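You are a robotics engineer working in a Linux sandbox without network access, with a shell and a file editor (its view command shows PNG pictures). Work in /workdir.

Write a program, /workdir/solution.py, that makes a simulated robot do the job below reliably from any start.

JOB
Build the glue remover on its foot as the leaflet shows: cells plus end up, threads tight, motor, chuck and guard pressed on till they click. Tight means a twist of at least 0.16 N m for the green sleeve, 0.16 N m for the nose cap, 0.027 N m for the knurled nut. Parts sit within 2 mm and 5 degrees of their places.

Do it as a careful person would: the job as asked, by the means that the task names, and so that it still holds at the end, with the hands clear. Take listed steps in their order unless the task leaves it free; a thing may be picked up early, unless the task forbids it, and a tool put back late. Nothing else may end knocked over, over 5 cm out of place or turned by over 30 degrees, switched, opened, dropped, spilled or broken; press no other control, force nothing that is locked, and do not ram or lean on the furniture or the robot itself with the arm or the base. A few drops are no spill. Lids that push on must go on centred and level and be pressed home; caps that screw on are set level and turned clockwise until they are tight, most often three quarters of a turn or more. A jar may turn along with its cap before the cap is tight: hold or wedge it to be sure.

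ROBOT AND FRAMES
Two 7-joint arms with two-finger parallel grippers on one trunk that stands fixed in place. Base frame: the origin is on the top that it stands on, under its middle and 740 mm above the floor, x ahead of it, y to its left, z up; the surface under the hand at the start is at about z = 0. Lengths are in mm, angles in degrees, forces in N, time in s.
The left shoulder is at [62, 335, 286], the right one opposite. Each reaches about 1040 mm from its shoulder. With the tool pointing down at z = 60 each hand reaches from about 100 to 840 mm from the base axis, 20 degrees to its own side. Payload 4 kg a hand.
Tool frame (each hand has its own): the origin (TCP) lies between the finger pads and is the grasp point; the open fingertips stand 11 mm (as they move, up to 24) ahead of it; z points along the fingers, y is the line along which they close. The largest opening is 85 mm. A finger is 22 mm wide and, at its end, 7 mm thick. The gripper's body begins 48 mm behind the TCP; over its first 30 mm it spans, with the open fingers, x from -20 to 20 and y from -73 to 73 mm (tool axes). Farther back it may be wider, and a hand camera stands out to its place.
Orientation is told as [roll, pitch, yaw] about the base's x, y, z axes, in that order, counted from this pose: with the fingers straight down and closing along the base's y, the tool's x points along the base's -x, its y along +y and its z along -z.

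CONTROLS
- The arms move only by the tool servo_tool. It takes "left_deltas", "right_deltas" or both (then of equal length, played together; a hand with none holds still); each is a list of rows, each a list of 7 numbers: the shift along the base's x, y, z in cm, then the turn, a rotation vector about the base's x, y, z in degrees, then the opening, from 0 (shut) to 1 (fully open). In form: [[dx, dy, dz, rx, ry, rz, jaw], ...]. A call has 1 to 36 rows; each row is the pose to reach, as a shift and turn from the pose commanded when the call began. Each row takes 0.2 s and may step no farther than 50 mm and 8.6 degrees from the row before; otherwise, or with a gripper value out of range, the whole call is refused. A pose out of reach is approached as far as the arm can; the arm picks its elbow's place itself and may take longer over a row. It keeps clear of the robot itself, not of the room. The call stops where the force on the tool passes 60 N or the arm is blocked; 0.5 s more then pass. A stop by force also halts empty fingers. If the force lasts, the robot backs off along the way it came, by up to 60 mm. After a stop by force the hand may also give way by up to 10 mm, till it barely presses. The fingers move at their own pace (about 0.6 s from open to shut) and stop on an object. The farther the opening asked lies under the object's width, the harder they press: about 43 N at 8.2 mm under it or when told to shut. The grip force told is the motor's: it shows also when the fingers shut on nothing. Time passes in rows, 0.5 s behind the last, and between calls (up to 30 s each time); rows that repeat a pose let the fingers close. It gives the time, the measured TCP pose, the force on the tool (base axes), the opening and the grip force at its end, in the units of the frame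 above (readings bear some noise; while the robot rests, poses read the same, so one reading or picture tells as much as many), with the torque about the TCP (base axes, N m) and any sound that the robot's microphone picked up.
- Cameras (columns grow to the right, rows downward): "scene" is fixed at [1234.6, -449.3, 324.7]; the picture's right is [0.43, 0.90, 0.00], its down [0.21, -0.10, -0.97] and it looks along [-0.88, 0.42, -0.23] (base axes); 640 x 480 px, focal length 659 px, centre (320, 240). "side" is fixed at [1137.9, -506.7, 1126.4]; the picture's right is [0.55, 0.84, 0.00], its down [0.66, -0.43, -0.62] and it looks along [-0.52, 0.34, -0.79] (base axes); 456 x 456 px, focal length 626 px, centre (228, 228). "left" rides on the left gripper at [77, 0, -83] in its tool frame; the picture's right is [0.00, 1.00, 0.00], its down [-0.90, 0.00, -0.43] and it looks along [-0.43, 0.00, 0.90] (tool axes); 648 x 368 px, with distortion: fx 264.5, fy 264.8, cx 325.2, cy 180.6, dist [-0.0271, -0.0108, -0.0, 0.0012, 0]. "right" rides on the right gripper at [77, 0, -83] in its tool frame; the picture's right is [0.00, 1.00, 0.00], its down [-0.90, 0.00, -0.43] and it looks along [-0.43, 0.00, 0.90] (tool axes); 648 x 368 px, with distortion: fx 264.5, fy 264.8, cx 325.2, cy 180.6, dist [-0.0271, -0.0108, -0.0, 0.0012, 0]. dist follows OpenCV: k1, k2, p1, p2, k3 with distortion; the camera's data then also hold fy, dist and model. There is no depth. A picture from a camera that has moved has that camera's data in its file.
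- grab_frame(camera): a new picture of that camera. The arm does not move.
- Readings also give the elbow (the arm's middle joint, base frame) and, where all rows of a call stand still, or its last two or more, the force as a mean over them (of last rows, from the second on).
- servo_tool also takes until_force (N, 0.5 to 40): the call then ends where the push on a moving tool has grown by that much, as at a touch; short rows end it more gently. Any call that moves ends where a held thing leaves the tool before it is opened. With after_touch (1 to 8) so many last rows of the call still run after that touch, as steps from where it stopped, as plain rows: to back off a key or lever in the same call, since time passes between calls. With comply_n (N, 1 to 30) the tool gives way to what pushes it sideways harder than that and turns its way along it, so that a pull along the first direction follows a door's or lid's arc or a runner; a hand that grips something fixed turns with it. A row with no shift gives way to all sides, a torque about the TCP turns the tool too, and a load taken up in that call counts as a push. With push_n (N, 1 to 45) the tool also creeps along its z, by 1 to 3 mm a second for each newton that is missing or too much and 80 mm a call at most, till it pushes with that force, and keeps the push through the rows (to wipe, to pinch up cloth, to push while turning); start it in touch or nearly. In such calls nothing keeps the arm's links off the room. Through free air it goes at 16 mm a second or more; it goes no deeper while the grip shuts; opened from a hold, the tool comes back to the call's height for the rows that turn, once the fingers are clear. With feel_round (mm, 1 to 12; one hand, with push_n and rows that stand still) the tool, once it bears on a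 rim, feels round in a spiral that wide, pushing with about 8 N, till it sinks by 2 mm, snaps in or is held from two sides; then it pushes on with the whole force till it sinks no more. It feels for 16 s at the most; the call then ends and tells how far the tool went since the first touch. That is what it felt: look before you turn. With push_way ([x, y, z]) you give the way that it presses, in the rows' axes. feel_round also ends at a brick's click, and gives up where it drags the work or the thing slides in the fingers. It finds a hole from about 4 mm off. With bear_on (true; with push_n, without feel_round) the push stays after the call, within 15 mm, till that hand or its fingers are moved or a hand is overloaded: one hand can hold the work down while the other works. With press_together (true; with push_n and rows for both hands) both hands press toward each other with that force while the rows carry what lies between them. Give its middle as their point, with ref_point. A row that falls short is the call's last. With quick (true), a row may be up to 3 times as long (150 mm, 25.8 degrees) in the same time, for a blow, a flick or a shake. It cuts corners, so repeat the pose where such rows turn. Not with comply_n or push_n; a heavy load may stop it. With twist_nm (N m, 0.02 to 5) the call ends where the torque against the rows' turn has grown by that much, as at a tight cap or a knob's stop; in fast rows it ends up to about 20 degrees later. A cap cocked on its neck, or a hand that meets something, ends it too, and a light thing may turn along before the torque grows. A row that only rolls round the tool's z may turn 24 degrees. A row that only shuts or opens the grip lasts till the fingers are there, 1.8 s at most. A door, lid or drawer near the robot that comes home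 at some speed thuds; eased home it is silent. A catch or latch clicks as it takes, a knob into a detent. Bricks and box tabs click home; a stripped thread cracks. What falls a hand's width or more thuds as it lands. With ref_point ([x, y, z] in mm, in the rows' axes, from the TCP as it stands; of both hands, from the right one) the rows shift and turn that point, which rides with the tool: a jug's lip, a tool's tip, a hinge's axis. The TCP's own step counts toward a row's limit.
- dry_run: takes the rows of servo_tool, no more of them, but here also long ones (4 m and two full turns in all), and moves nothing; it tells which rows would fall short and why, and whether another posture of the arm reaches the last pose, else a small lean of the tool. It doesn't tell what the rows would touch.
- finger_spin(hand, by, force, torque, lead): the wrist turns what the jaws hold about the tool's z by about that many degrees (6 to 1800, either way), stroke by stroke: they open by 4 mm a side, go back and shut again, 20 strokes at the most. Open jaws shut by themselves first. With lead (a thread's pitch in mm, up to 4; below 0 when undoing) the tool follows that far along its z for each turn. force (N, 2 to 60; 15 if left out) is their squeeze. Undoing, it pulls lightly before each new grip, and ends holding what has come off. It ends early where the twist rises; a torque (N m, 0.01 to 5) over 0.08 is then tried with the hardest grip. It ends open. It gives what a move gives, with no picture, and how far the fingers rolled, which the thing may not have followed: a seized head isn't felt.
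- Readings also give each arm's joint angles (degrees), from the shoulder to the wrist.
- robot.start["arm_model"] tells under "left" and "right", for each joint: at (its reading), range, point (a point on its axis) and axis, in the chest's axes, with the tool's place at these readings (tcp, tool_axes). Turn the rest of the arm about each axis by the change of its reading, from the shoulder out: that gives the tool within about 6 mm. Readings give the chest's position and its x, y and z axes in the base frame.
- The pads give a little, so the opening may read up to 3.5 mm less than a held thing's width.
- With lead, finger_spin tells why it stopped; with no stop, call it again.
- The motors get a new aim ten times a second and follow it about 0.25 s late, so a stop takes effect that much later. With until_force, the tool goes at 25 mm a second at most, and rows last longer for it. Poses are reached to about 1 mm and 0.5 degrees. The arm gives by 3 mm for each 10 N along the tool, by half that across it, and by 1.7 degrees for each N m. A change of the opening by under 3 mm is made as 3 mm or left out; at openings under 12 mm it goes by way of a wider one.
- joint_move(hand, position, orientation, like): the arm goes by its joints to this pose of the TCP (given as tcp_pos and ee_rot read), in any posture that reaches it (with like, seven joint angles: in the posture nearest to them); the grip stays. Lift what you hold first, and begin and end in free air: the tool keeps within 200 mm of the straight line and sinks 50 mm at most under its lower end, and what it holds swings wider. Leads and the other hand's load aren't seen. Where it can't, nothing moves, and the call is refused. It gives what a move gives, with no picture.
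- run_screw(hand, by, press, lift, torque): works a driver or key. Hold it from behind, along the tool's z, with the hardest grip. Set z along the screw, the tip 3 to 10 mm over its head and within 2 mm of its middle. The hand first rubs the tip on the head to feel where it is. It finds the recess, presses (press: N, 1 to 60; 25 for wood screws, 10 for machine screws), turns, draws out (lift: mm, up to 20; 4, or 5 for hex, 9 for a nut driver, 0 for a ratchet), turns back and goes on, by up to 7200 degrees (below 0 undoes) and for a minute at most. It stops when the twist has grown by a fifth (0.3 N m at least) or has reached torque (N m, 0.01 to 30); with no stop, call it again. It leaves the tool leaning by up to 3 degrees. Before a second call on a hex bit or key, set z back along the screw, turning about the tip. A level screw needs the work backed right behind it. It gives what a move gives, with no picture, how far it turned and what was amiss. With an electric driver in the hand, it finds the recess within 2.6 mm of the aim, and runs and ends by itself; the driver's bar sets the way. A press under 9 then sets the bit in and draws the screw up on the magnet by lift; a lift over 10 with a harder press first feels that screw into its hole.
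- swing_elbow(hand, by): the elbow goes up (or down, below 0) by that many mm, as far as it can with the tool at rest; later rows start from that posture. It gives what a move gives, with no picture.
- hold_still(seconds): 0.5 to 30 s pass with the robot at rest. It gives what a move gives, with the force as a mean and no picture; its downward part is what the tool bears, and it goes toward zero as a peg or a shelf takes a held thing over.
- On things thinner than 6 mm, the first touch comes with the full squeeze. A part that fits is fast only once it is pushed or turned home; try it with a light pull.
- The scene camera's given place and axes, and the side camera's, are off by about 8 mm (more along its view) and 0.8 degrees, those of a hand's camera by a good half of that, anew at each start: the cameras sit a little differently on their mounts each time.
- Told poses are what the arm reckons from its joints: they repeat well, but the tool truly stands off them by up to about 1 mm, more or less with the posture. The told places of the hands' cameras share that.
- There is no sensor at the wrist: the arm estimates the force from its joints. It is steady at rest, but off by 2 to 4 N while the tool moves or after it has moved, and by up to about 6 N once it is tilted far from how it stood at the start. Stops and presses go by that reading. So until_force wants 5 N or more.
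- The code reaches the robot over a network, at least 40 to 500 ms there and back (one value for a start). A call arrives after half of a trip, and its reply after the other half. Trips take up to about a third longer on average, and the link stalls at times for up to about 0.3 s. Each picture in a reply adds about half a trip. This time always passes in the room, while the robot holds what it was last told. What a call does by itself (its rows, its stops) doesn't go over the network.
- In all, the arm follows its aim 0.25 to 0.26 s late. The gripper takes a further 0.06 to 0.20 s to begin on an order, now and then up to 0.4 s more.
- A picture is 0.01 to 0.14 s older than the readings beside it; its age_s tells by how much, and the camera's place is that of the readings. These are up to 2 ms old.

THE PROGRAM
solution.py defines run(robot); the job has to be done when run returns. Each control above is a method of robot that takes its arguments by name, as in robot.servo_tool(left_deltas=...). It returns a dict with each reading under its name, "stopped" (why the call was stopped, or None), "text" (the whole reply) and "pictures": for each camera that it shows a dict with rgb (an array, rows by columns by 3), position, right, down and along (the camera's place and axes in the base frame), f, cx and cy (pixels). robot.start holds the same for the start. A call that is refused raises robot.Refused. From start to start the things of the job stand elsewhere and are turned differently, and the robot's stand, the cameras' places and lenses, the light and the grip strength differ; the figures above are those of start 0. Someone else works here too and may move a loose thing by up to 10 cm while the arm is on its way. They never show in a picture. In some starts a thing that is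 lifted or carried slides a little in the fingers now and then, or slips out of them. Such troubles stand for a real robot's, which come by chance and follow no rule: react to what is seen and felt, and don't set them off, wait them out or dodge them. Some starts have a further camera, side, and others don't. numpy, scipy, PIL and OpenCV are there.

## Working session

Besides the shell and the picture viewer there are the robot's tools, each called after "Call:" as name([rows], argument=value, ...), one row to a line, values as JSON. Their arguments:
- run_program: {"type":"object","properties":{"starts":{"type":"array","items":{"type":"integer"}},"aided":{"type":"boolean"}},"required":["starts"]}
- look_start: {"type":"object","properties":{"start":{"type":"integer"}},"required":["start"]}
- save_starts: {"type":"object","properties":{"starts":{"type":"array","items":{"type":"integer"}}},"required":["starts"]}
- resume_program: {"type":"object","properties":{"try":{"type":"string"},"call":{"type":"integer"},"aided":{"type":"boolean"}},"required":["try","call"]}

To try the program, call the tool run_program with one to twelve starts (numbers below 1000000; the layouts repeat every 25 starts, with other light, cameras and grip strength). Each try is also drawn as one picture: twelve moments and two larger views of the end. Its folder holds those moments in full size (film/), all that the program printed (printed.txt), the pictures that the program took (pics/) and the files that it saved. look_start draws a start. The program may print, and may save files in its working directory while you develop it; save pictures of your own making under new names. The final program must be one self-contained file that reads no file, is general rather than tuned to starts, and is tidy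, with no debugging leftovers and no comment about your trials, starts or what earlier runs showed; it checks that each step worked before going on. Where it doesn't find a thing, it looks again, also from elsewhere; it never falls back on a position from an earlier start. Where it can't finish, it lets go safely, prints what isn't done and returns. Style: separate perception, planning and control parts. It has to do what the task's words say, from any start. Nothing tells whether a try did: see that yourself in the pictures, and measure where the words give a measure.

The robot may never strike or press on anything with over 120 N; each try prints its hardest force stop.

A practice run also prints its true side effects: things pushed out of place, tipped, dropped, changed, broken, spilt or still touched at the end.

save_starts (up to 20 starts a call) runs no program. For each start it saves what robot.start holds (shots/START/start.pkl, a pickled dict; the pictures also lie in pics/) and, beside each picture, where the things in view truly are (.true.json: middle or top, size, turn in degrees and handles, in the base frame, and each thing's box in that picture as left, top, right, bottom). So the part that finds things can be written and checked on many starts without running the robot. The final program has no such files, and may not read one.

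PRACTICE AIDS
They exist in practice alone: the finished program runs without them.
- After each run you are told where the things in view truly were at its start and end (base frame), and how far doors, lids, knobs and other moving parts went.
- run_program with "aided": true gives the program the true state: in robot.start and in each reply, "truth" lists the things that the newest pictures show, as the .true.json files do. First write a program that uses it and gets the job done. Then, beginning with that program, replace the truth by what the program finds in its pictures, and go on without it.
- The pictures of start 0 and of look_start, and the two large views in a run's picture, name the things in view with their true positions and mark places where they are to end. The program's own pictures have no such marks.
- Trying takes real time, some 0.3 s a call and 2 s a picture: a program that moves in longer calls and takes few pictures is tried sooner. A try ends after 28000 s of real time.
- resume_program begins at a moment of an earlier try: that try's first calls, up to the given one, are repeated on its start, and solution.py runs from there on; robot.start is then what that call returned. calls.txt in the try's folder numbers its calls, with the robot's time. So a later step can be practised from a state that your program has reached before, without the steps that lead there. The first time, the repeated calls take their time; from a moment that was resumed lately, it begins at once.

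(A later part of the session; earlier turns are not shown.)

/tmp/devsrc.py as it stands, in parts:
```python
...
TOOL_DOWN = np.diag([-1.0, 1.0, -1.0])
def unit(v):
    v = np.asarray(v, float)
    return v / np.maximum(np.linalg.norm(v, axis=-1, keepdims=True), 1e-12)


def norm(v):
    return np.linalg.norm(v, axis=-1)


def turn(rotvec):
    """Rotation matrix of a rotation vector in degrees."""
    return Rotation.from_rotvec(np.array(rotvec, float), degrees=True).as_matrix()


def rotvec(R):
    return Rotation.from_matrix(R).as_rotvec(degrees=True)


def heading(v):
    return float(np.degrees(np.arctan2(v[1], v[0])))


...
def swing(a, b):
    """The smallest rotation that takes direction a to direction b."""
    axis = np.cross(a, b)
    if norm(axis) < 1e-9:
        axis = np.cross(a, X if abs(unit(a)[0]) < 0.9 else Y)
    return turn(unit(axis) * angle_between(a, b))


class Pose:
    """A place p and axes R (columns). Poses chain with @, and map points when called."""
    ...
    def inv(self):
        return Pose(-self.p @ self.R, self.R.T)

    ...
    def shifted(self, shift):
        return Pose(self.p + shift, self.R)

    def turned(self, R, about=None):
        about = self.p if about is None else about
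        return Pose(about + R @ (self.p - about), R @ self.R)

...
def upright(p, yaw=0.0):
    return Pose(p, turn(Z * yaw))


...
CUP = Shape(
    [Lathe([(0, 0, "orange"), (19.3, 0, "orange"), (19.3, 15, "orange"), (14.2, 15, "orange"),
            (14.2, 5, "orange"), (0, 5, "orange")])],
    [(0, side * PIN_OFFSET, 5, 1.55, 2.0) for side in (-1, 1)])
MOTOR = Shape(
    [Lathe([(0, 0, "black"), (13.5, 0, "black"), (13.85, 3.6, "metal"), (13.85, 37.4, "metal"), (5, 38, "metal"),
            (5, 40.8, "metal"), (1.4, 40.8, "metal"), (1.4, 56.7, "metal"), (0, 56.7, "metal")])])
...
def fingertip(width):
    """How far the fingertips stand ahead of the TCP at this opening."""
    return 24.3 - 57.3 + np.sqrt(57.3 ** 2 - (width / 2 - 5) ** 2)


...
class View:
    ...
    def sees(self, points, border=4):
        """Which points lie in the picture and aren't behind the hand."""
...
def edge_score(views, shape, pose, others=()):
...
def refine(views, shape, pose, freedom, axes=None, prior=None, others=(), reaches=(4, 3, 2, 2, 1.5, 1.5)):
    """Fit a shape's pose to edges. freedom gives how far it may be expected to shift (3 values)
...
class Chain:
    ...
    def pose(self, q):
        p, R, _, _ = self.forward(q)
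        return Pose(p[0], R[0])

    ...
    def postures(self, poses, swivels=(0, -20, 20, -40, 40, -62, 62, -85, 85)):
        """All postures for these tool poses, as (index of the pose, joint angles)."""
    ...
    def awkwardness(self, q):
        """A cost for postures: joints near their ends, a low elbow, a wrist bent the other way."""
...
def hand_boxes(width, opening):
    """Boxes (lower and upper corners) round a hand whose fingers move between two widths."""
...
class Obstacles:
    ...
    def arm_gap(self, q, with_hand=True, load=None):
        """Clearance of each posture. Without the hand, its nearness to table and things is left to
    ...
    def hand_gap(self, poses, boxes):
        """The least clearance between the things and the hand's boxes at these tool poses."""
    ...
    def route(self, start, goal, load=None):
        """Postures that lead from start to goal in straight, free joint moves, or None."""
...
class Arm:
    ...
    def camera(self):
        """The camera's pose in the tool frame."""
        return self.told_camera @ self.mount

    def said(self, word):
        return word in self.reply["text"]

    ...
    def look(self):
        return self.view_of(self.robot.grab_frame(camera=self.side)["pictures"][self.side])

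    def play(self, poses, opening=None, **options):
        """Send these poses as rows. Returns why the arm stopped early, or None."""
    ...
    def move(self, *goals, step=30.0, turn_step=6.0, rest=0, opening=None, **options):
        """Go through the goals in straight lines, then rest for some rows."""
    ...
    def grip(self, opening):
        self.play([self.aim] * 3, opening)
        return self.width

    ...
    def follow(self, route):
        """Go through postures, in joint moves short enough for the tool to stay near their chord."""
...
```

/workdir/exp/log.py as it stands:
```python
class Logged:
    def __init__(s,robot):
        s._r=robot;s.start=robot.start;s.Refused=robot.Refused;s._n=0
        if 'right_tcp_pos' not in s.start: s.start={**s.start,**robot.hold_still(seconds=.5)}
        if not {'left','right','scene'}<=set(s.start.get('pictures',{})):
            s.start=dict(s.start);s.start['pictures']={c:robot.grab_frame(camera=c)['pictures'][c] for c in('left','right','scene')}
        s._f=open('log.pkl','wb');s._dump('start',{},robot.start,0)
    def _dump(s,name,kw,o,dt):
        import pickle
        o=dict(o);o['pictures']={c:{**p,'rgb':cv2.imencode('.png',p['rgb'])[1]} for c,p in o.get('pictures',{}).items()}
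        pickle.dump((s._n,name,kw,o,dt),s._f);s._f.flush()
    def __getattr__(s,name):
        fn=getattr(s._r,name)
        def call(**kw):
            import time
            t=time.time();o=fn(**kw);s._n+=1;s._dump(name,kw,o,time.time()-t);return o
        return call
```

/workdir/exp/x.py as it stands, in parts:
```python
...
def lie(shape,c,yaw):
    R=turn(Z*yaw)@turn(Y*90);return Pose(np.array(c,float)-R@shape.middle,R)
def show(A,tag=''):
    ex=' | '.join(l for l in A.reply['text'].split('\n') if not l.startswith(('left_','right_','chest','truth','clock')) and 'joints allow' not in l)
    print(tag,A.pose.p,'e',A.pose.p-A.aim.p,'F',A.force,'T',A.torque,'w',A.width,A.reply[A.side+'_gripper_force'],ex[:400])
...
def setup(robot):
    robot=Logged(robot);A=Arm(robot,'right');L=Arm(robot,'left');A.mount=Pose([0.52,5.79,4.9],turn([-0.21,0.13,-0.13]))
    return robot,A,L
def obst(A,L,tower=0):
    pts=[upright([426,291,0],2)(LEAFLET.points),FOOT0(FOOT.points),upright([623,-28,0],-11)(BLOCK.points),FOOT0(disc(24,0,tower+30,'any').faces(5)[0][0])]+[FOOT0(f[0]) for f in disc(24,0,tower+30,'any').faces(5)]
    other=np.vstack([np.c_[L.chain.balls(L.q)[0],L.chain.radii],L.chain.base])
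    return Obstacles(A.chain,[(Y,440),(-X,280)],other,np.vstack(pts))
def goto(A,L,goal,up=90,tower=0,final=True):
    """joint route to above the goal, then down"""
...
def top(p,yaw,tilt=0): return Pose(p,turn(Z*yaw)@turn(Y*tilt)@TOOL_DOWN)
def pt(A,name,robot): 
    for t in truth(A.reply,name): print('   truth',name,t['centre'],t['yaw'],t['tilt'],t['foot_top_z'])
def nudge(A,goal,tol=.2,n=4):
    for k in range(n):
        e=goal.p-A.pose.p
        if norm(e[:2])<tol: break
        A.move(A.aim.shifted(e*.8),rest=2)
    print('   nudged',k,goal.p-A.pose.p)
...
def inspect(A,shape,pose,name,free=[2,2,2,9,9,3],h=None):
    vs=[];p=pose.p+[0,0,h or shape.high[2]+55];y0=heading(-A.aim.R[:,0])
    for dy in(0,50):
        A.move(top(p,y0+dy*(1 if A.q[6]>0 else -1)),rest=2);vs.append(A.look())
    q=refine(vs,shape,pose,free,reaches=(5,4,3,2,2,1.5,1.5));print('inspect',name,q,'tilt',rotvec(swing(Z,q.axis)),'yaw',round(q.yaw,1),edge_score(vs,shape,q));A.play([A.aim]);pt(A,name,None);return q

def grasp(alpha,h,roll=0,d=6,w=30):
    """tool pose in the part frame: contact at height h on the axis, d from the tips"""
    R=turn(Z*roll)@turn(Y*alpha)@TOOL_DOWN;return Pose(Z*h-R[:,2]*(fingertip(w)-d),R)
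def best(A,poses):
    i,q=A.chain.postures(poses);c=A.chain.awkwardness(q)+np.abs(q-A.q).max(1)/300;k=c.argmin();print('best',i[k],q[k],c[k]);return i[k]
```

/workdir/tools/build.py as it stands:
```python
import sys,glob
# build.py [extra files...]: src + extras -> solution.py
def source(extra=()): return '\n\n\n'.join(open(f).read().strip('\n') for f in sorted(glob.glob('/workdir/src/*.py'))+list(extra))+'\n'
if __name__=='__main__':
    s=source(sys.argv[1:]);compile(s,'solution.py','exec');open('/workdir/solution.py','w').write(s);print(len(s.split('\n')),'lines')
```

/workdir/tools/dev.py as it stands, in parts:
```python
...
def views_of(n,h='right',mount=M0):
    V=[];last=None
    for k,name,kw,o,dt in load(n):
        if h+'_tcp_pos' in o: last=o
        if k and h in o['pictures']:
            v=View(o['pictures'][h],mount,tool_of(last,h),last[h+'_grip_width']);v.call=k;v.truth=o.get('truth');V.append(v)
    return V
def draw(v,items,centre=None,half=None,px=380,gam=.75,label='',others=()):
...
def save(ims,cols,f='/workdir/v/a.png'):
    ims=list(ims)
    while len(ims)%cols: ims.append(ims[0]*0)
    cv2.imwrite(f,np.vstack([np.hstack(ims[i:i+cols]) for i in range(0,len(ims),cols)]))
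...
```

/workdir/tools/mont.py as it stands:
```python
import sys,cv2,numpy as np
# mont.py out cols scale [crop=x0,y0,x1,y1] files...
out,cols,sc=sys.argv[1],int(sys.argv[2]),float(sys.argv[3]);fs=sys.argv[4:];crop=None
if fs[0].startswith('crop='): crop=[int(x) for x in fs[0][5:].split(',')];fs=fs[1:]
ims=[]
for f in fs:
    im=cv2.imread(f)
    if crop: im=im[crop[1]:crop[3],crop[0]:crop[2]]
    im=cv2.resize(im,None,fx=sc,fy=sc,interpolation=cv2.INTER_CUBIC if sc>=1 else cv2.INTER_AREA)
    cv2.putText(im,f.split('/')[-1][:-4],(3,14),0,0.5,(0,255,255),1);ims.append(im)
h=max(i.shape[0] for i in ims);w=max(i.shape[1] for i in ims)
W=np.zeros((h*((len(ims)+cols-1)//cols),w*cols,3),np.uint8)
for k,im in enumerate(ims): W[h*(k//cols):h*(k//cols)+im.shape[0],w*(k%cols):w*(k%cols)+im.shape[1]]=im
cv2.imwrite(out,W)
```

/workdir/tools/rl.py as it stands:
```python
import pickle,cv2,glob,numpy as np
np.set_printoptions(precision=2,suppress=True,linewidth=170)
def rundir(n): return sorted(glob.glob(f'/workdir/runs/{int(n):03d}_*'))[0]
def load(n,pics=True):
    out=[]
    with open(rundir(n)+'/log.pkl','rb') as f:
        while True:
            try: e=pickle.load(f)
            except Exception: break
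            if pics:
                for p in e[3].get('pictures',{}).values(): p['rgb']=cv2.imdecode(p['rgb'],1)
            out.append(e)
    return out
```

Call:
resume_program(try="010_start0", call=111, aided=true)

```text
start 0: the program crashed; ended at 212 s after 32 calls; force stops 0; side effects: none; picture: runs/011_start0/film.png
truly, at the start (base frame, mm): purple cell middle [349.0, 24.0, 18.0], turned -151.0 degrees; purple cell middle [306.0, -209.0, 18.0], turned 15.0 degrees; contact bridge middle [88.0, 158.0, 8.0], turned 36.0 degrees; round board middle [549.0, -14.0, 27.0], turned -11.0 degrees; motor cup middle [152.0, -142.0, 8.0], turned -91.0 degrees; steel rod middle [706.0, -43.0, 28.0], turned -11.0 degrees; silver motor middle [424.0, -105.0, 14.0], turned -158.0 degrees; green sleeve middle [218.0, -68.0, 23.0], turned -100.0 degrees; nose cap middle [317.0, 134.0, 10.0], turned -33.0 degrees; brass chuck middle [749.0, -109.0, 6.0], turned 58.0 degrees; knurled nut middle [332.0, 71.0, 6.0], turned 109.0 degrees; rod guard middle [446.0, 48.0, 10.0], turned -21.0 degrees; leaflet middle [426.0, 291.0, 133.0], turned 2.0 degrees; parts block middle [623.0, -28.0, 13.0], turned -11.0 degrees
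truly, at the end (base frame, mm): purple cell middle [391.0, -35.0, 36.0], turned -168.0 degrees; purple cell middle [409.0, -35.0, 36.0], turned 12.0 degrees; contact bridge middle [400.0, -35.0, 57.0], turned 179.0 degrees; round board middle [400.0, -35.0, 59.0], turned -1.0 degrees; motor cup middle [398.0, -35.0, 68.0], turned 179.0 degrees; steel rod middle [706.0, -44.0, 28.0], turned -11.0 degrees; silver motor middle [424.0, -105.0, 14.0], turned -158.0 degrees; green sleeve middle [218.0, -68.0, 23.0], turned -100.0 degrees; nose cap middle [317.0, 134.0, 10.0], turned -33.0 degrees; brass chuck middle [749.0, -109.0, 6.0], turned 58.0 degrees; knurled nut middle [332.0, 71.0, 6.0], turned 109.0 degrees; rod guard middle [446.0, 48.0, 10.0], turned -21.0 degrees; parts block middle [623.0, -28.0, 13.0], turned -11.0 degrees; leaflet middle [426.0, 291.0, 133.0], turned 2.0 degrees
best 0 [ 72.43  36.42   0.06 131.94  10.78  31.32   6.44] 0.7301681101049071
(151.0, -141.7, 0.2) -91.02941181867972 0.6766932127924297
at [ 151.1 -136.3   25.8] e [ 0.04 -0.26  0.11] F [-0.8 -1.2  0.4] T [ 0.15 -0.12 -0.08] w 55.0 0.1 
shut [ 151.1 -136.3   26. ] e [ 0.04 -0.26  0.31] F [-0.7 -1.1  0.5] T [ 0.14 -0.09 -0.08] w 38.6 42.0 
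held (3.7, -0.0, 26.1) (4.7, -0.2, 25.7) [ 0.37  0.25 -0.13]
best 1 [ 33.05  44.78   0.02  85.01 -11.66  67.77 -27.6 ] 0.2684487749145349
   nudged 3 [0.11 0.19 0.38]
down [403.7 -35.2  86.5] e [0. 0. 0.] F [ 1.  -1.8  0.3] T [ 0.37  0.   -0.23] w 38.6 42.7 stopped in row 10 (right hand): the force on the tool changed by as much as was asked; the commanded pose now lies on the row's line, as far along as the tool got
bottom (399.2, -35.1, 60.7)
inspect motor cup (397.7, -35.7, 60.0) tilt [ 0.02 -4.02  0.  ] yaw -6.9 0.70190809617389
   truth motor cup [398.0, -35.0, 68.0] 179.0 6 [59.0, 78.0]
Traceback (most recent call last):
  File "solution.py", line 895, in run
    G=[grasp(a,22,r,13,27.7) for a,r in((45,180),(-45,0),(45,0),(-45,180)) if (p@grasp(a,22,r)).axis[2]<0];G=G[best(A,[p@g for g in G])]
                                                                                                               ~~~~^^^^^^^^^^^^^^^^^^^^
  File "solution.py", line 876, in best
    i,q=A.chain.postures(poses);c=A.chain.awkwardness(q)+np.abs(q-A.q).max(1)/300;k=c.argmin();print('best',i[k],q[k],c[k]);return i[k]
                                                                                    ~~~~~~~~^^
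ValueError: attempt to get argmin of an empty sequence
```

```bash
cd /workdir; cat > /tmp/t.py <<'E'
exec(open('/workdir/tools/dev.py').read())
V=views_of(11);print([v.call for v in V])
ims=[draw(v,[],[151,-142,10] if k<2 else [399.5,-35.5,65] if k>2 else v.tool([3,0,18]),32,label=str(v.call)) for k,v in enumerate(V)]
V=views_of(10)
ims+=[draw(v,[],[399.5,-35.5,58],32,label=str(v.call)) for v in V[-4:]]
save(ims,4)
E
python3 /tmp/t.py
```

```text
[5, 8, 10, 13, 19, 21, 25, 27]
```

View /workdir/v/a.png

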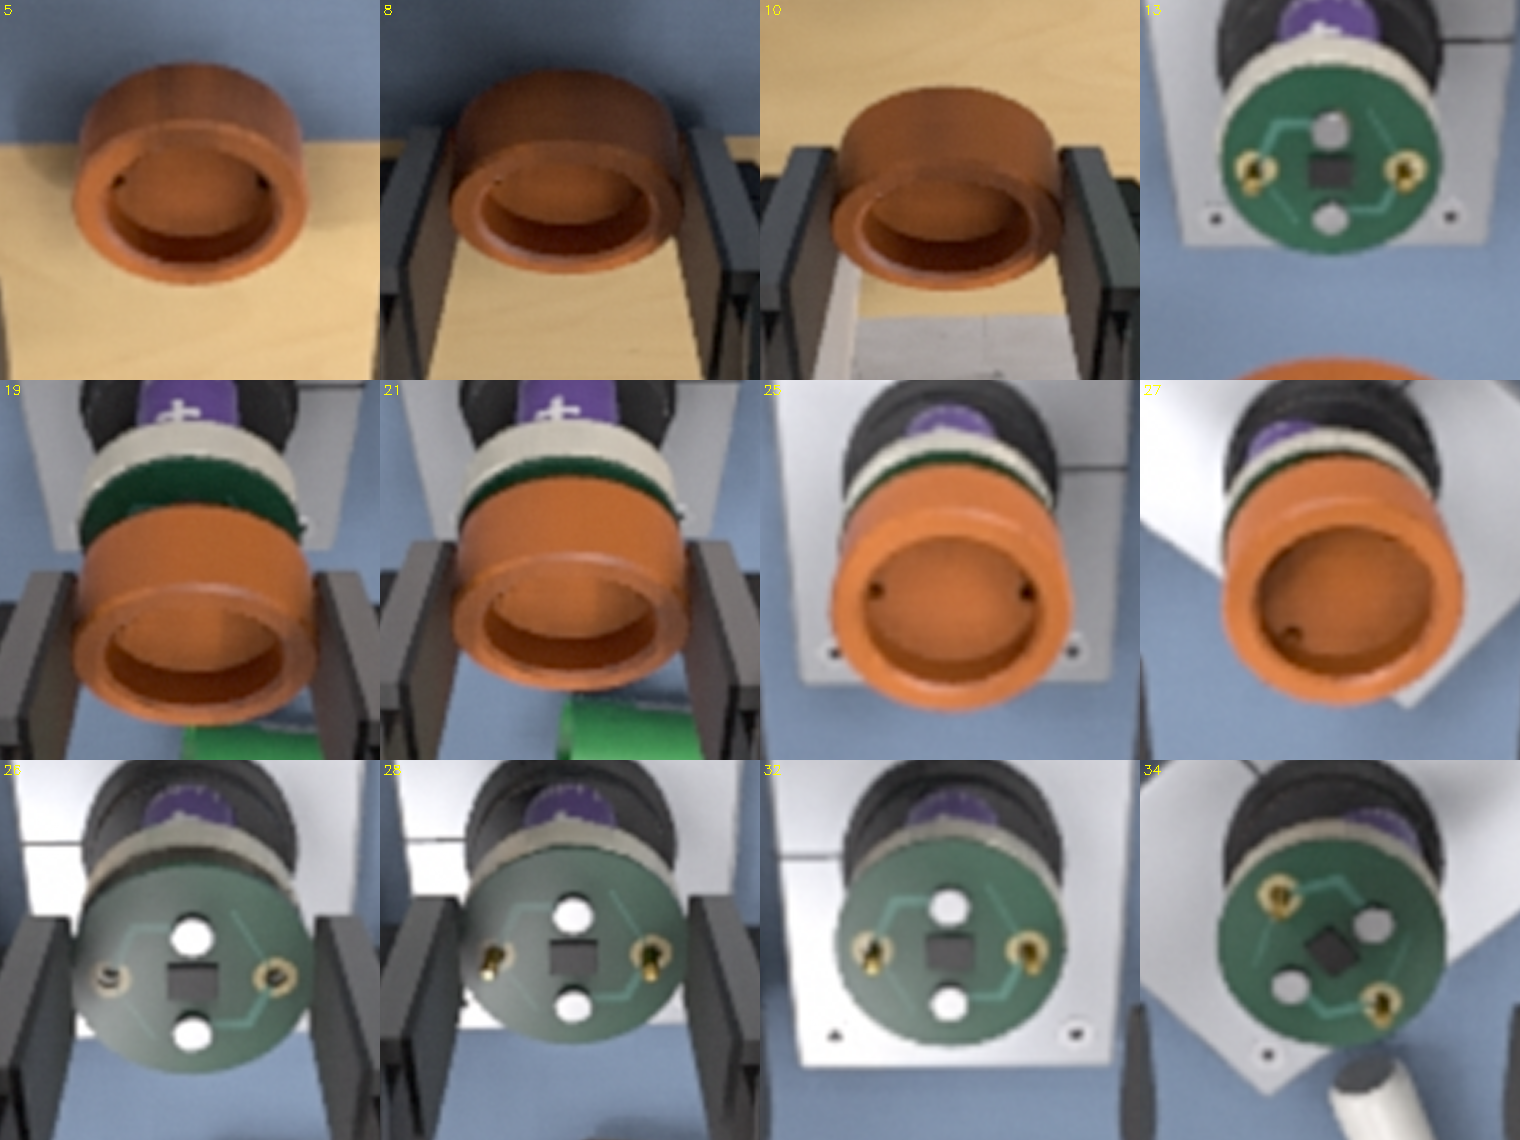

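```bash
cd /workdir; tail -2 runs/011_start0/calls.txt; cat >> exp/x.py <<'E'
def standup(A,L,shape,p,name,h,w,where,d=None,alphas=(45,55,65,35),tower=60,op=None):
    d=d or min(w/2-2,13)
    A.grip(op or w+17)
    cand=[]
    for a in alphas:
        for G in(grasp(a,h,180,d,w),grasp(-a,h,0,d,w)):
            i,q=A.chain.postures([p@G])
            if not len(i): continue
            S=[upright([*where,3],r) for r in range(0,360,20)];j,q2=A.chain.postures([s@G for s in S])
            if not len(j): continue
            O=obst(A,L,tower)
            c=A.chain.awkwardness(q)[:,None]+A.chain.awkwardness(q2)+np.abs(q[:,None]-q2).max(2)/300+abs(a-45)/100+10*(O.arm_gap(q,False)<12)[:,None]+10*(O.arm_gap(q2,False)<12)+np.array([10*(O.hand_gap([s@G],hand_boxes(w,w+17))<3) for s in S])[j]
            k=np.unravel_index(c.argmin(),c.shape);cand.append((c.min(),a,G,S[j[k[1]]]))
    c,a,G,seat=min(cand,key=lambda e:e[0]);print('standup',c,a)
    g=p@G;goto(A,L,g.shifted(Z*40),tower=tower);v=A.look();p=refine([v],shape,p,[2,2,.01,.01,.01,3]);print(p,heading(p.axis),edge_score([v],shape,p))
    g=p@G;A.move(g.shifted(Z*8));A.move(g,rest=1,until_force=8);show(A,'at');A.grip(0);show(A,'shut');A.look();held=A.pose.inv()@p
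    A.move(A.aim.shifted(Z*100),rest=1);v=A.look();h=v.tool.inv()@refine([v],shape,v.tool@held,[1,1,1,2,2,2]);print('held',held,h,rotvec(h.R@held.R.T));held=h
    g=seat@held.inv();goto(A,L,g,80,tower);v=A.look();h=v.tool.inv()@refine([v],shape,v.tool@held,[1,1,1,2,2,2]);print('held',h,rotvec(h.R@held.R.T))
    A.move(A.aim.shifted(-Z*8),step=1,until_force=5);show(A,'down');print('bottom',A.pose@held);p=A.pose@held
    A.grip(w+12);A.move(A.aim.shifted(-A.aim.axis*50),rest=1);A.look();A.move(A.aim.shifted(Z*60));pt(A,name,None)
    return upright([*p.p[:2],.2])
def toppick(A,L,shape,p,h,d,w,tower=60,rolls=range(0,360,30),op=None):
    G=[grasp(0,h,r,d,w) for r in rolls];G=G[best(A,[p@g for g in G])];A.grip(op or w+16)
    goto(A,L,(p@G).shifted(Z*40),30,tower=tower);v=A.look();p=refine([v],shape,p,[2,2,.01,.01,.01,.01]);print(p,edge_score([v],shape,p))
    A.move(p@G,rest=1);show(A,'at');A.grip(0);show(A,'shut');A.look();held=A.pose.inv()@p
    A.move(A.aim.shifted(Z*100),rest=1);v=A.look();h=v.tool.inv()@refine([v],shape,v.tool@held,[1,1,.01,1,1,.01]);print('held',held,h,rotvec(h.R@held.R.T));return h
def over(A,L,held,p,yaw=0,tower=60):
    g=top([0,0,0],yaw);R=swing((g@held).axis,Z);g=g.turned(R);g=g.shifted(np.array(p)-(g@held).p);goto(A,L,g.shifted(Z*40),20,tower);A.look();A.move(g,rest=1);nudge(A,g);A.look()
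E
cat > exp/e8.py <<'E'
def run(robot):
    robot,A,L=setup(robot)
    A.move(top([399.3,-35.5,82+23.2],0),opening=27,rest=2);A.move(A.aim.shifted(-Z*12),step=1,until_force=5);show(A,'tips');print(A.pose.p[2]-fingertip(27))
    A.play([A.aim]*6,push_n=10);show(A,'push');print(A.pose.p[2]-fingertip(27));A.move(A.aim.shifted(Z*20));A.grip(50)
    cup=inspect(A,CUP,upright([399.2,-35.6,58.6],0),'motor cup')
    p=standup(A,L,MOTOR,lie(MOTOR,[423.3,-105.4,14],-158),'silver motor',22,27.7,[480,-220])
    held=toppick(A,L,MOTOR,p,30,8,27.7)
    over(A,L,held,[*cup.p[:2],77])
    A.move(A.aim.shifted(-Z*20),step=1,until_force=5);show(A,'down');print('bottom',A.pose@held);A.look()
    for f in(10,18,26,34,42):
        A.play([A.aim]*8,push_n=f);show(A,'push %d'%f);print('bottom',A.pose@held);pt(A,'silver motor',robot)
        if A.said('click'): break
    A.look();A.grip(40);A.move(A.aim.shifted(Z*40));inspect(A,MOTOR,upright([*cup.p[:2],63]),'silver motor')
    robot.grab_frame(camera='scene')
E
python3 tools/build.py exp/log.py exp/x.py exp/e8.py
```

```text
142 210.6 s servo_tool
143 211.8 s servo_tool
921 lines
```

Call:
resume_program(try="011_start0", call=142, aided=true)

```text
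start 0: the program ran to its end; ended at 322 s after 71 calls; force stops 0; side effects: none; picture: runs/012_start0/film.png
truly, at the start (base frame, mm): purple cell middle [349.0, 24.0, 18.0], turned -151.0 degrees; purple cell middle [306.0, -209.0, 18.0], turned 15.0 degrees; contact bridge middle [88.0, 158.0, 8.0], turned 36.0 degrees; round board middle [549.0, -14.0, 27.0], turned -11.0 degrees; motor cup middle [152.0, -142.0, 8.0], turned -91.0 degrees; steel rod middle [706.0, -43.0, 28.0], turned -11.0 degrees; silver motor middle [424.0, -105.0, 14.0], turned -158.0 degrees; green sleeve middle [218.0, -68.0, 23.0], turned -100.0 degrees; nose cap middle [317.0, 134.0, 10.0], turned -33.0 degrees; brass chuck middle [749.0, -109.0, 6.0], turned 58.0 degrees; knurled nut middle [332.0, 71.0, 6.0], turned 109.0 degrees; rod guard middle [446.0, 48.0, 10.0], turned -21.0 degrees; leaflet middle [426.0, 291.0, 133.0], turned 2.0 degrees; parts block middle [623.0, -28.0, 13.0], turned -11.0 degrees
truly, at the end (base frame, mm): purple cell middle [391.0, -35.0, 36.0], turned -167.0 degrees; purple cell middle [409.0, -35.0, 36.0], turned 13.0 degrees; contact bridge middle [400.0, -35.0, 57.0], turned -180.0 degrees; round board middle [401.0, -34.0, 59.0], turned 0.0 degrees; motor cup middle [308.0, -38.0, 8.0], turned -9.0 degrees; steel rod middle [706.0, -44.0, 28.0], turned -11.0 degrees; silver motor middle [259.0, -58.0, 29.0], turned 162.0 degrees; green sleeve middle [-131.0, -117.0, 23.0], turned -172.0 degrees; nose cap middle [317.0, 134.0, 10.0], turned -33.0 degrees; brass chuck middle [749.0, -109.0, 6.0], turned 58.0 degrees; knurled nut middle [332.0, 71.0, 6.0], turned 109.0 degrees; rod guard middle [446.0, 48.0, 10.0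], turned -21.0 degrees; parts block middle [623.0, -28.0, 13.0], turned -11.0 degrees; leaflet middle [426.0, 291.0, 133.0], turned 2.0 degrees
d in row 2 (right hand): the force on the tool changed by as much as was asked; the commanded pose now lies on the row's line, as far along as the tool got
shut [ 425.5 -104.    31.1] e [0.  0.2 0. ] F [ 0.  -1.1  0.6] T [ 0.29 -0.17  0.16] w 27.7 41.9 
held (16.5, -0.1, 26.5) (16.5, 0.6, 28.3) [-0.33  0.19  0.72]
held (16.4, 0.7, 28.6) [ 0.2   0.1  -0.44]
down [ 478.4 -236.    35.8] e [0. 0. 0.] F [ 1.7 -1.1  1.9] T [-0.26 -0.08  0.25] w 27.7 42.6 stopped in row 5 (right hand): the force on the tool changed by as much as was asked; the commanded pose now lies on the row's line, as far along as the tool got
bottom (481.1, -219.4, 7.7)
   truth silver motor [482.0, -223.0, 29.0] -101.0 0 [0.0, 57.0]
best 4 [ 14.5   38.21  -0.01 107.95   0.01  33.84 -74.52] 0.21778124263871768
(482.0, -223.0, 0.2) 0.45038939517327997
at [ 482.2 -223.1   45.9] e [ 0.22 -0.08  0.09] F [-1.  -2.1  0.9] T [ 0.42 -0.3  -0.1 ] w 43.7 0.0 
shut [ 482.3 -223.1   45.8] e [ 0.32 -0.08 -0.01] F [-0.8 -1.4  0.3] T [ 0.33 -0.3  -0.13] w 27.7 43.2 
held (-0.1, 0.2, 45.6) (0.2, 0.8, 45.6) [-0.27 -0.12  0.  ]
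   nudged 3 [ 0.05 -0.21  0.  ]
down [403.2 -36.  122.5] e [0. 0. 0.] F [-0.5 -1.   2. ] T [ 0.19  0.01 -0.06] w 27.7 43.1 stopped in row 4 (right hand): the force on the tool changed by as much as was asked; the commanded pose now lies on the row's line, as far along as the tool got
bottom (403.0, -35.4, 76.9)
push 10 [404.2 -35.8 121.5] e [0. 0. 0.] F [-1.1 -1.7 10.4] T [ 0.15 -0.03 -0.01] w 27.7 42.7 
bottom (404.3, -35.2, 75.9)
   truth silver motor [405.0, -36.0, 104.0] 140.0 0 [76.0, 133.0]
push 18 [405.  -35.1 121.4] e [0. 0. 0.] F [-1.2 -2.5 17.6] T [ 0.08 -0.02  0.  ] w 27.7 43.3 
bottom (405.2, -34.4, 75.8)
   truth silver motor [406.0, -35.0, 104.0] 140.0 0 [75.0, 133.0]
push 26 [406.8 -34.3 120.8] e [0. 0. 0.] F [ 0.4 -2.3 25.4] T [0.11 0.19 0.03] w 27.7 42.5 
bottom (407.3, -33.4, 75.2)
   truth silver motor [407.0, -34.0, 104.0] 140.0 1 [75.0, 133.0]
push 34 [408.  -34.  117.9] e [0. 0. 0.] F [ 1.9 -2.8 32.8] T [0.03 0.28 0.11] w 27.3 43.3 
bottom (408.7, -33.1, 72.3)
   truth silver motor [409.0, -34.0, 104.0] 143.0 3 [74.0, 133.0]
push 42 [409.4 -33.4 109.8] e [0. 0. 0.] F [ 1.5 -5.4 38.9] T [0.02 0.16 0.13] w 27.3 42.4 
bottom (410.3, -32.5, 64.2)
   truth silver motor [411.0, -33.0, 103.0] 145.0 4 [74.0, 133.0]
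inspect silver motor (402.9, -36.6, 57.6) tilt [-1.75  1.55  0.  ] yaw -0.0 0.09155175951830803
   truth silver motor [259.0, -58.0, 29.0] 162.0 0 [0.0, 57.0]
```

```bash
cd /workdir; head -14 runs/012_start0/printed.txt | cut -c1-230; cat > /tmp/t.py <<'E'
exec(open('/workdir/tools/dev.py').read())
V=views_of(12);print([v.call for v in V])
ims=[draw(v,[],[399.5,-35.5,70] if k<2 else v.tool([3,0,25]),45,px=300,label=str(v.call)) for k,v in enumerate(V)]
save(ims,5)
E
python3 /tmp/t.py
```

```text
tips [399.7 -34.7  99.5] e [0. 0. 0.] F [-0.7 -1.7  1.4] T [ 0.31 -0.01 -0.09] w 27.3 0.2 stopped in row 8 (right hand): the force on the tool changed by as much as was asked; the commanded pose now lies on the row's line, as far 
75.83396078778755
push [400.2 -34.9  99.5] e [0. 0. 0.] F [-1.3 -2.1  9.9] T [ 0.37  0.05 -0.09] w 27.3 0.7 
75.83396078778755
inspect motor cup (402.9, -35.9, 50.2) tilt [1.4  0.26 0.  ] yaw 4.1 0.4048016188207771
   truth motor cup [396.0, -36.0, 68.0] 179.0 7 [58.0, 78.0]
standup 1.806554502380526 65
(449.6, -93.8, 14.0) -157.4260792226239 0.787266625629727
at [ 425.5 -104.2   31.1] e [0. 0. 0.] F [-0.5 -2.   1.2] T [ 0.31 -0.16  0.16] w 44.9 0.0 stopped in row 2 (right hand): the force on the tool changed by as much as was asked; the commanded pose now lies on the row's line, as far
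shut [ 425.5 -104.    31.1] e [0.  0.2 0. ] F [ 0.  -1.1  0.6] T [ 0.29 -0.17  0.16] w 27.7 41.9 
held (16.5, -0.1, 26.5) (16.5, 0.6, 28.3) [-0.33  0.19  0.72]
held (16.4, 0.7, 28.6) [ 0.2   0.1  -0.44]
down [ 478.4 -236.    35.8] e [0. 0. 0.] F [ 1.7 -1.1  1.9] T [-0.26 -0.08  0.25] w 27.7 42.6 stopped in row 5 (right hand): the force on the tool changed by as much as was asked; the commanded pose now lies on the row's line, as 
bottom (481.1, -219.4, 7.7)
[7, 9, 17, 21, 23, 28, 32, 38, 41, 43, 46, 52, 54, 60, 64, 66]
```

View /workdir/v/a.png

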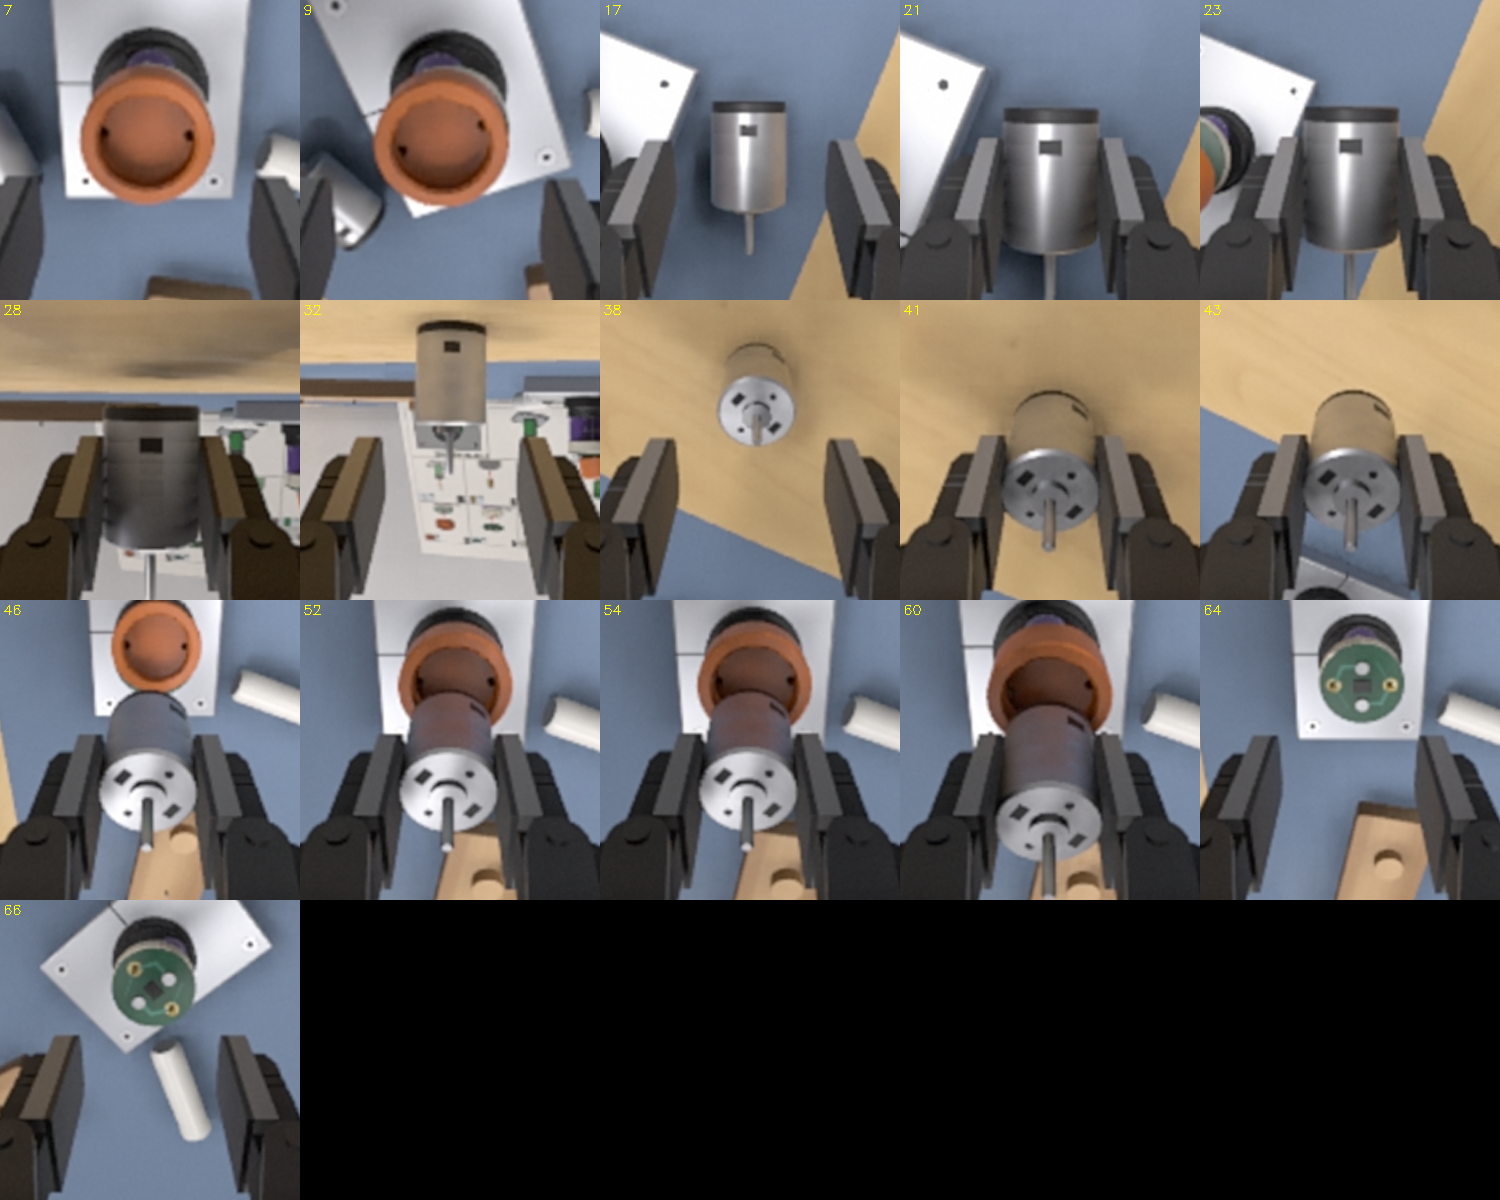

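```bash
cd /workdir; sed -n 116,126p runs/011_start0/calls.txt; cat >> exp/x.py <<'E'
def free_goto(A,L,goal):
    O=obst(A,L,80);_,q=A.chain.postures([goal]);c=A.chain.awkwardness(q)+np.abs(q-A.q).max(1)/300+10*(O.arm_gap(q)<5);print('free',c.min());A.follow(O.route(A.q,q[c.argmin()]))
def underside(A,L,held):
    d=unit([0,1,-.15]);P=np.array([430,-40,260.])
    S=[Pose(P,swing(Z,-d)@turn(Z*r)) for r in range(0,360,30)];s=S[best(A,[s@held.inv() for s in S])];free_goto(A,L,s@held.inv())
    for dd in(d,unit(d+[0,0,.55])):
        R=swing(-Z,-dd)@TOOL_DOWN;G=[]
        for r in range(0,360,30):
            Rr=turn(dd*r)@R;G.append(Pose(P+dd*95-Rr@[72,0,-83],Rr))
        g=G[best(L,G)];free_goto(L,A,g.shifted(dd*70));L.move(g,rest=2);L.look();L.move(g.shifted(dd*70))
E
cat > exp/e9.py <<'E'
def run(robot):
    robot,A,L=setup(robot);A.opening=0
    A.move(A.aim.shifted([100,0,100]))
    underside(A,L,grasp(-20,10,0,6,38.6).inv() if grasp(-20,10,0,6,38.6).inv().p[0]>0 else grasp(20,10,0,6,38.6).inv())
E
python3 tools/build.py exp/log.py exp/x.py exp/e9.py
```

```text
116 175.6 s joint_move
117 181.6 s joint_move
118 183.3 s servo_tool
119 183.4 s grab_frame
120 184.8 s servo_tool
121 186.4 s servo_tool
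122 186.6 s grab_frame
123 188.3 s servo_tool
124 188.5 s grab_frame
125 191.5 s joint_move
126 192.6 s servo_tool
921 lines
```

Call:
resume_program(try="011_start0", call=123, aided=true)

```text
start 0: the program crashed; ended at 208 s after 12 calls; force stops 0; side effects: gs cup is still touched; stripper leaflet is still touched; picture: runs/013_start0/film.png
truly, at the start (base frame, mm): purple cell middle [349.0, 24.0, 18.0], turned -151.0 degrees; purple cell middle [306.0, -209.0, 18.0], turned 15.0 degrees; contact bridge middle [88.0, 158.0, 8.0], turned 36.0 degrees; round board middle [549.0, -14.0, 27.0], turned -11.0 degrees; motor cup middle [152.0, -142.0, 8.0], turned -91.0 degrees; steel rod middle [706.0, -43.0, 28.0], turned -11.0 degrees; silver motor middle [424.0, -105.0, 14.0], turned -158.0 degrees; green sleeve middle [218.0, -68.0, 23.0], turned -100.0 degrees; nose cap middle [317.0, 134.0, 10.0], turned -33.0 degrees; brass chuck middle [749.0, -109.0, 6.0], turned 58.0 degrees; knurled nut middle [332.0, 71.0, 6.0], turned 109.0 degrees; rod guard middle [446.0, 48.0, 10.0], turned -21.0 degrees; leaflet middle [426.0, 291.0, 133.0], turned 2.0 degrees; parts block middle [623.0, -28.0, 13.0], turned -11.0 degrees
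truly, at the end (base frame, mm): purple cell middle [390.0, -35.0, 36.0], turned -168.0 degrees; purple cell middle [409.0, -35.0, 36.0], turned 12.0 degrees; contact bridge middle [400.0, -35.0, 57.0], turned 179.0 degrees; round board middle [400.0, -35.0, 59.0], turned -1.0 degrees; motor cup middle [431.0, -47.0, 261.0], turned -166.0 degrees; steel rod middle [706.0, -44.0, 28.0], turned -11.0 degrees; silver motor middle [424.0, -105.0, 14.0], turned -158.0 degrees; green sleeve middle [218.0, -68.0, 23.0], turned -100.0 degrees; nose cap middle [317.0, 134.0, 10.0], turned -33.0 degrees; brass chuck middle [749.0, -109.0, 6.0], turned 58.0 degrees; knurled nut middle [332.0, 71.0, 6.0], turned 109.0 degrees; rod guard middle [446.0, 48.0, 10.0], turned -21.0 degrees; parts block middle [623.0, -28.0, 13.0], turned -11.0 degrees; leaflet middle [426.0, 291.0, 133.0], turned 2.0 degrees
best 8 [ -1.3   32.02   0.05 107.85 -64.26  78.08 106.68] 0.4796939740544741
free 0.4796939740544741
best 8 [  7.22  44.56   0.06 127.92 -98.25  97.55  22.48] 0.9033041916588151
free 10.90048010521732
Traceback (most recent call last):
  File "solution.py", line 920, in run
    underside(A,L,grasp(-20,10,0,6,38.6).inv() if grasp(-20,10,0,6,38.6).inv().p[0]>0 else grasp(20,10,0,6,38.6).inv())
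    ~~~~~~~~~^^^^^^^^^^^^^^^^^^^^^^^^^^^^^^^^^^^^^^^^^^^^^^^^^^^^^^^^^^^^^^^^^^^^^^^^^^^^^^^^^^^^^^^^^^^^^^^^^^^^^^^^^^
  File "solution.py", line 914, in underside
    g=G[best(L,G)];free_goto(L,A,g.shifted(dd*70));L.move(g,rest=2);L.look();L.move(g.shifted(dd*70))
                   ~~~~~~~~~^^^^^^^^^^^^^^^^^^^^^^
  File "solution.py", line 906, in free_goto
    O=obst(A,L,80);_,q=A.chain.postures([goal]);c=A.chain.awkwardness(q)+np.abs(q-A.q).max(1)/300+10*(O.arm_gap(q)<5);print('free',c.min());A.follow(O.route(A.q,q[c.argmin()]))
                                                                                                                                            ~~~~~~~~^^^^^^^^^^^^^^^^^^^^^^^^^^^^
  File "solution.py", line 801, in follow
    self.joint_move(route[0])
    ~~~~~~~~~~~~~~~^^^^^^^^^^
  File "solution.py", line 791, in joint_move
    raise Setback("the %s arm was stopped on its way: %s" % (self.side, self.reply["stopped"]))
<run_path>.Setback: the left arm was stopped on its way: stopped (left hand): the arm was blocked (forearm on something outside); the commanded pose is now the measured one
```

```bash
cd /workdir; python3 - <<'E'
s=open('exp/x.py').read()
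s=s[:s.index('def free_goto')]+'''
def pickq(A,L,G,gap=20):
    O=obst(A,L,80);i,q=A.chain.postures(G)
    if not len(i): return 99,None,None
    c=A.chain.awkwardness(q)+np.abs(q-A.q).max(1)/300+99*(O.arm_gap(q)<gap);k=c.argmin();return c[k],G[i[k]],q[k]
def underside(A,L,held):
    out=[]
    for P in([520,-120,380.],[450,-150,420.]):
      for d in(unit([0,1,0]),unit([0,1,.4]),unit([.5,1,.3]),unit([-.5,1,.3])):
        c,g,q=pickq(A,L,[Pose(P,swing(Z,-d)@turn(Z*r))@held.inv() for r in range(0,360,30)])
        R=swing(-Z,-d)@TOOL_DOWN;G=[Pose(P+d*170-turn(d*r)@R@[72,0,-83],turn(d*r)@R) for r in range(0,360,30)]
        c2=pickq(L,A,G)[0];out.append((c+c2,q,G,d))
    c,q,G,d=min(out,key=lambda e:e[0]);print(c,d)
    if c>50: return
    A.follow(obst(A,L,80).route(A.q,q));c,g,q=pickq(L,A,G,5);print(c)
    if c>50: return
    L.follow(obst(L,A,80).route(L.q,q));L.look();L.move(g.shifted(-d*70),rest=2);L.look();L.move(g.shifted(-d*70+g.R[:,0]*50),rest=2);L.look();L.move(g)
'''
open('exp/x.py','w').write(s)
E
python3 tools/build.py exp/log.py exp/x.py exp/e9.py
```

```text
928 lines
```

Call:
resume_program(try="011_start0", call=123, aided=true)

```text
start 0: the program ran to its end; ended at 207 s after 13 calls; force stops 0; side effects: gs cup is still touched; picture: runs/014_start0/film.png
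truly, at the start (base frame, mm): purple cell middle [349.0, 24.0, 18.0], turned -151.0 degrees; purple cell middle [306.0, -209.0, 18.0], turned 15.0 degrees; contact bridge middle [88.0, 158.0, 8.0], turned 36.0 degrees; round board middle [549.0, -14.0, 27.0], turned -11.0 degrees; motor cup middle [152.0, -142.0, 8.0], turned -91.0 degrees; steel rod middle [706.0, -43.0, 28.0], turned -11.0 degrees; silver motor middle [424.0, -105.0, 14.0], turned -158.0 degrees; green sleeve middle [218.0, -68.0, 23.0], turned -100.0 degrees; nose cap middle [317.0, 134.0, 10.0], turned -33.0 degrees; brass chuck middle [749.0, -109.0, 6.0], turned 58.0 degrees; knurled nut middle [332.0, 71.0, 6.0], turned 109.0 degrees; rod guard middle [446.0, 48.0, 10.0], turned -21.0 degrees; leaflet middle [426.0, 291.0, 133.0], turned 2.0 degrees; parts block middle [623.0, -28.0, 13.0], turned -11.0 degrees
truly, at the end (base frame, mm): purple cell middle [390.0, -35.0, 36.0], turned -168.0 degrees; purple cell middle [409.0, -35.0, 36.0], turned 12.0 degrees; contact bridge middle [400.0, -35.0, 57.0], turned 179.0 degrees; round board middle [400.0, -35.0, 59.0], turned -1.0 degrees; motor cup middle [447.0, -156.0, 418.0], turned 132.0 degrees; steel rod middle [706.0, -44.0, 28.0], turned -11.0 degrees; silver motor middle [424.0, -105.0, 14.0], turned -158.0 degrees; green sleeve middle [218.0, -68.0, 23.0], turned -100.0 degrees; nose cap middle [317.0, 134.0, 10.0], turned -33.0 degrees; brass chuck middle [749.0, -109.0, 6.0], turned 58.0 degrees; knurled nut middle [332.0, 71.0, 6.0], turned 109.0 degrees; rod guard middle [446.0, 48.0, 10.0], turned -21.0 degrees; parts block middle [623.0, -28.0, 13.0], turned -11.0 degrees; leaflet middle [426.0, 291.0, 133.0], turned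 2.0 degrees
1.0837519570471903 [0.43 0.86 0.26]
0.5086918118418051
```

```bash
cd /workdir; python3 tools/mont.py v/a.png 2 2.5 crop=200,0,450,200 $(ls runs/014_start0/pics/*left.png | tail -2)
```

```text
(no output)
```

View /workdir/v/a.png

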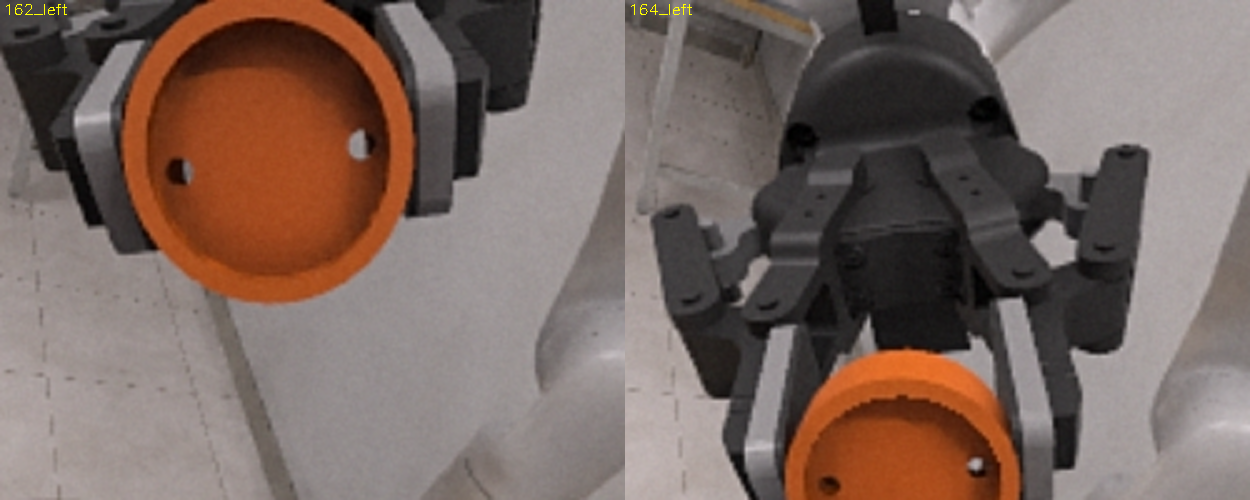

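```bash
cd /workdir
cat tools/dims.py; cat > /tmp/t.py <<'E'
exec(open('/workdir/tools/dev.py').read())
b=upright([151.2,-142.2,0.2],-91);ims=[]
for n in(7,11):
  for v in views_of(n):
    if v.sees(b(CUP.middle)[None])[0] and norm(v.camera.p-b.p)<200 and (n==7 or v.call<9):
        ims.append(draw(v,[],b(CUP.middle),25,label=str(v.call)))
save(ims,4)
E
python3 /tmp/t.py
```

```text
def fitdims(vs,shape,pose,k=0,free=[2,2,.01,.01,.01,3],others=(),it=4):
    """fit r,z of the vertices of solid k, and the marks"""
    for _ in range(it):
        la=shape.solids[k];nv=len(la.rz);nm=len(shape.marks);A=[];b=[];W=[]
        pose=refine(vs,shape,pose,free,others=others)
        for v in vs:
            q=refine([v],shape,pose,[.3,.3,.2,.01,.01,.01],others=others,reaches=(2,1.5))
            pts,pix,nr,w=outline_in(v,shape,q,others)
            if not len(pts): continue
            off,st=nearest_edges(v,pix,nr,2.5);pull=np.einsum('ni,nij->nj',nr,v.jacobian(pts))@q.R
            lo=q.local(pts);r=np.hypot(*lo[:,:2].T);out=np.c_[unit(lo[:,:2]),0*r]
            for i in range(len(pts)):
                row=np.zeros(2*nv+4*nm);x=np.array([r[i],lo[i,2]]);hit=False
                for j,m in enumerate(shape.marks):
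                    d=lo[i]-m[:3]
                    if abs(d[2])<1e-3 and abs(norm(d)-m[3])<1e-3: row[2*nv+4*j:2*nv+4*j+4]=[*pull[i],pull[i]@unit(d)];hit=True;break
                for j in range(nv if not hit else 0):
                    a,c=la.rz[j],la.rz[(j+1)%nv];t=np.clip((x-a)@(c-a)/((c-a)@(c-a)),0,1)
                    if norm(a+t*(c-a)-x)<1e-3:
                        g=np.array([pull[i]@out[i],pull[i,2]]);row[2*j:2*j+2]+=g*(1-t);jj=(j+1)%nv;row[2*jj:2*jj+2]+=g*t;hit=True;break
                if hit: A.append(row);b.append(off[i]);W.append(w[i]*st[i])
        A,b,W=map(np.array,(A,b,W));x=np.zeros(A.shape[1])
        for wd in(2,1,.6,.6):
            t=W/(1+((b-A@x)/wd)**2)**2;H=(A.T*t)@A+np.eye(len(x))*25;x=np.linalg.solve(H,(A.T*t)@b)
        rz=la.rz+x[:2*nv].reshape(-1,2);so=list(shape.solids);so[k]=Lathe([(max(a,0),c,col) for (a,c),col in zip(rz,la.colours)])
        shape=Shape(so,[(*(np.array(m[:4])+x[2*nv+4*j:2*nv+4*j+4]),m[4]) for j,m in enumerate(shape.marks)],shape.spacing)
    print('  ',[(round(float(a),2),round(float(c),2)) for a,c in rz],[tuple(round(float(a),2) for a in m[:4]) for m in shape.marks])
    return shape,pose
```

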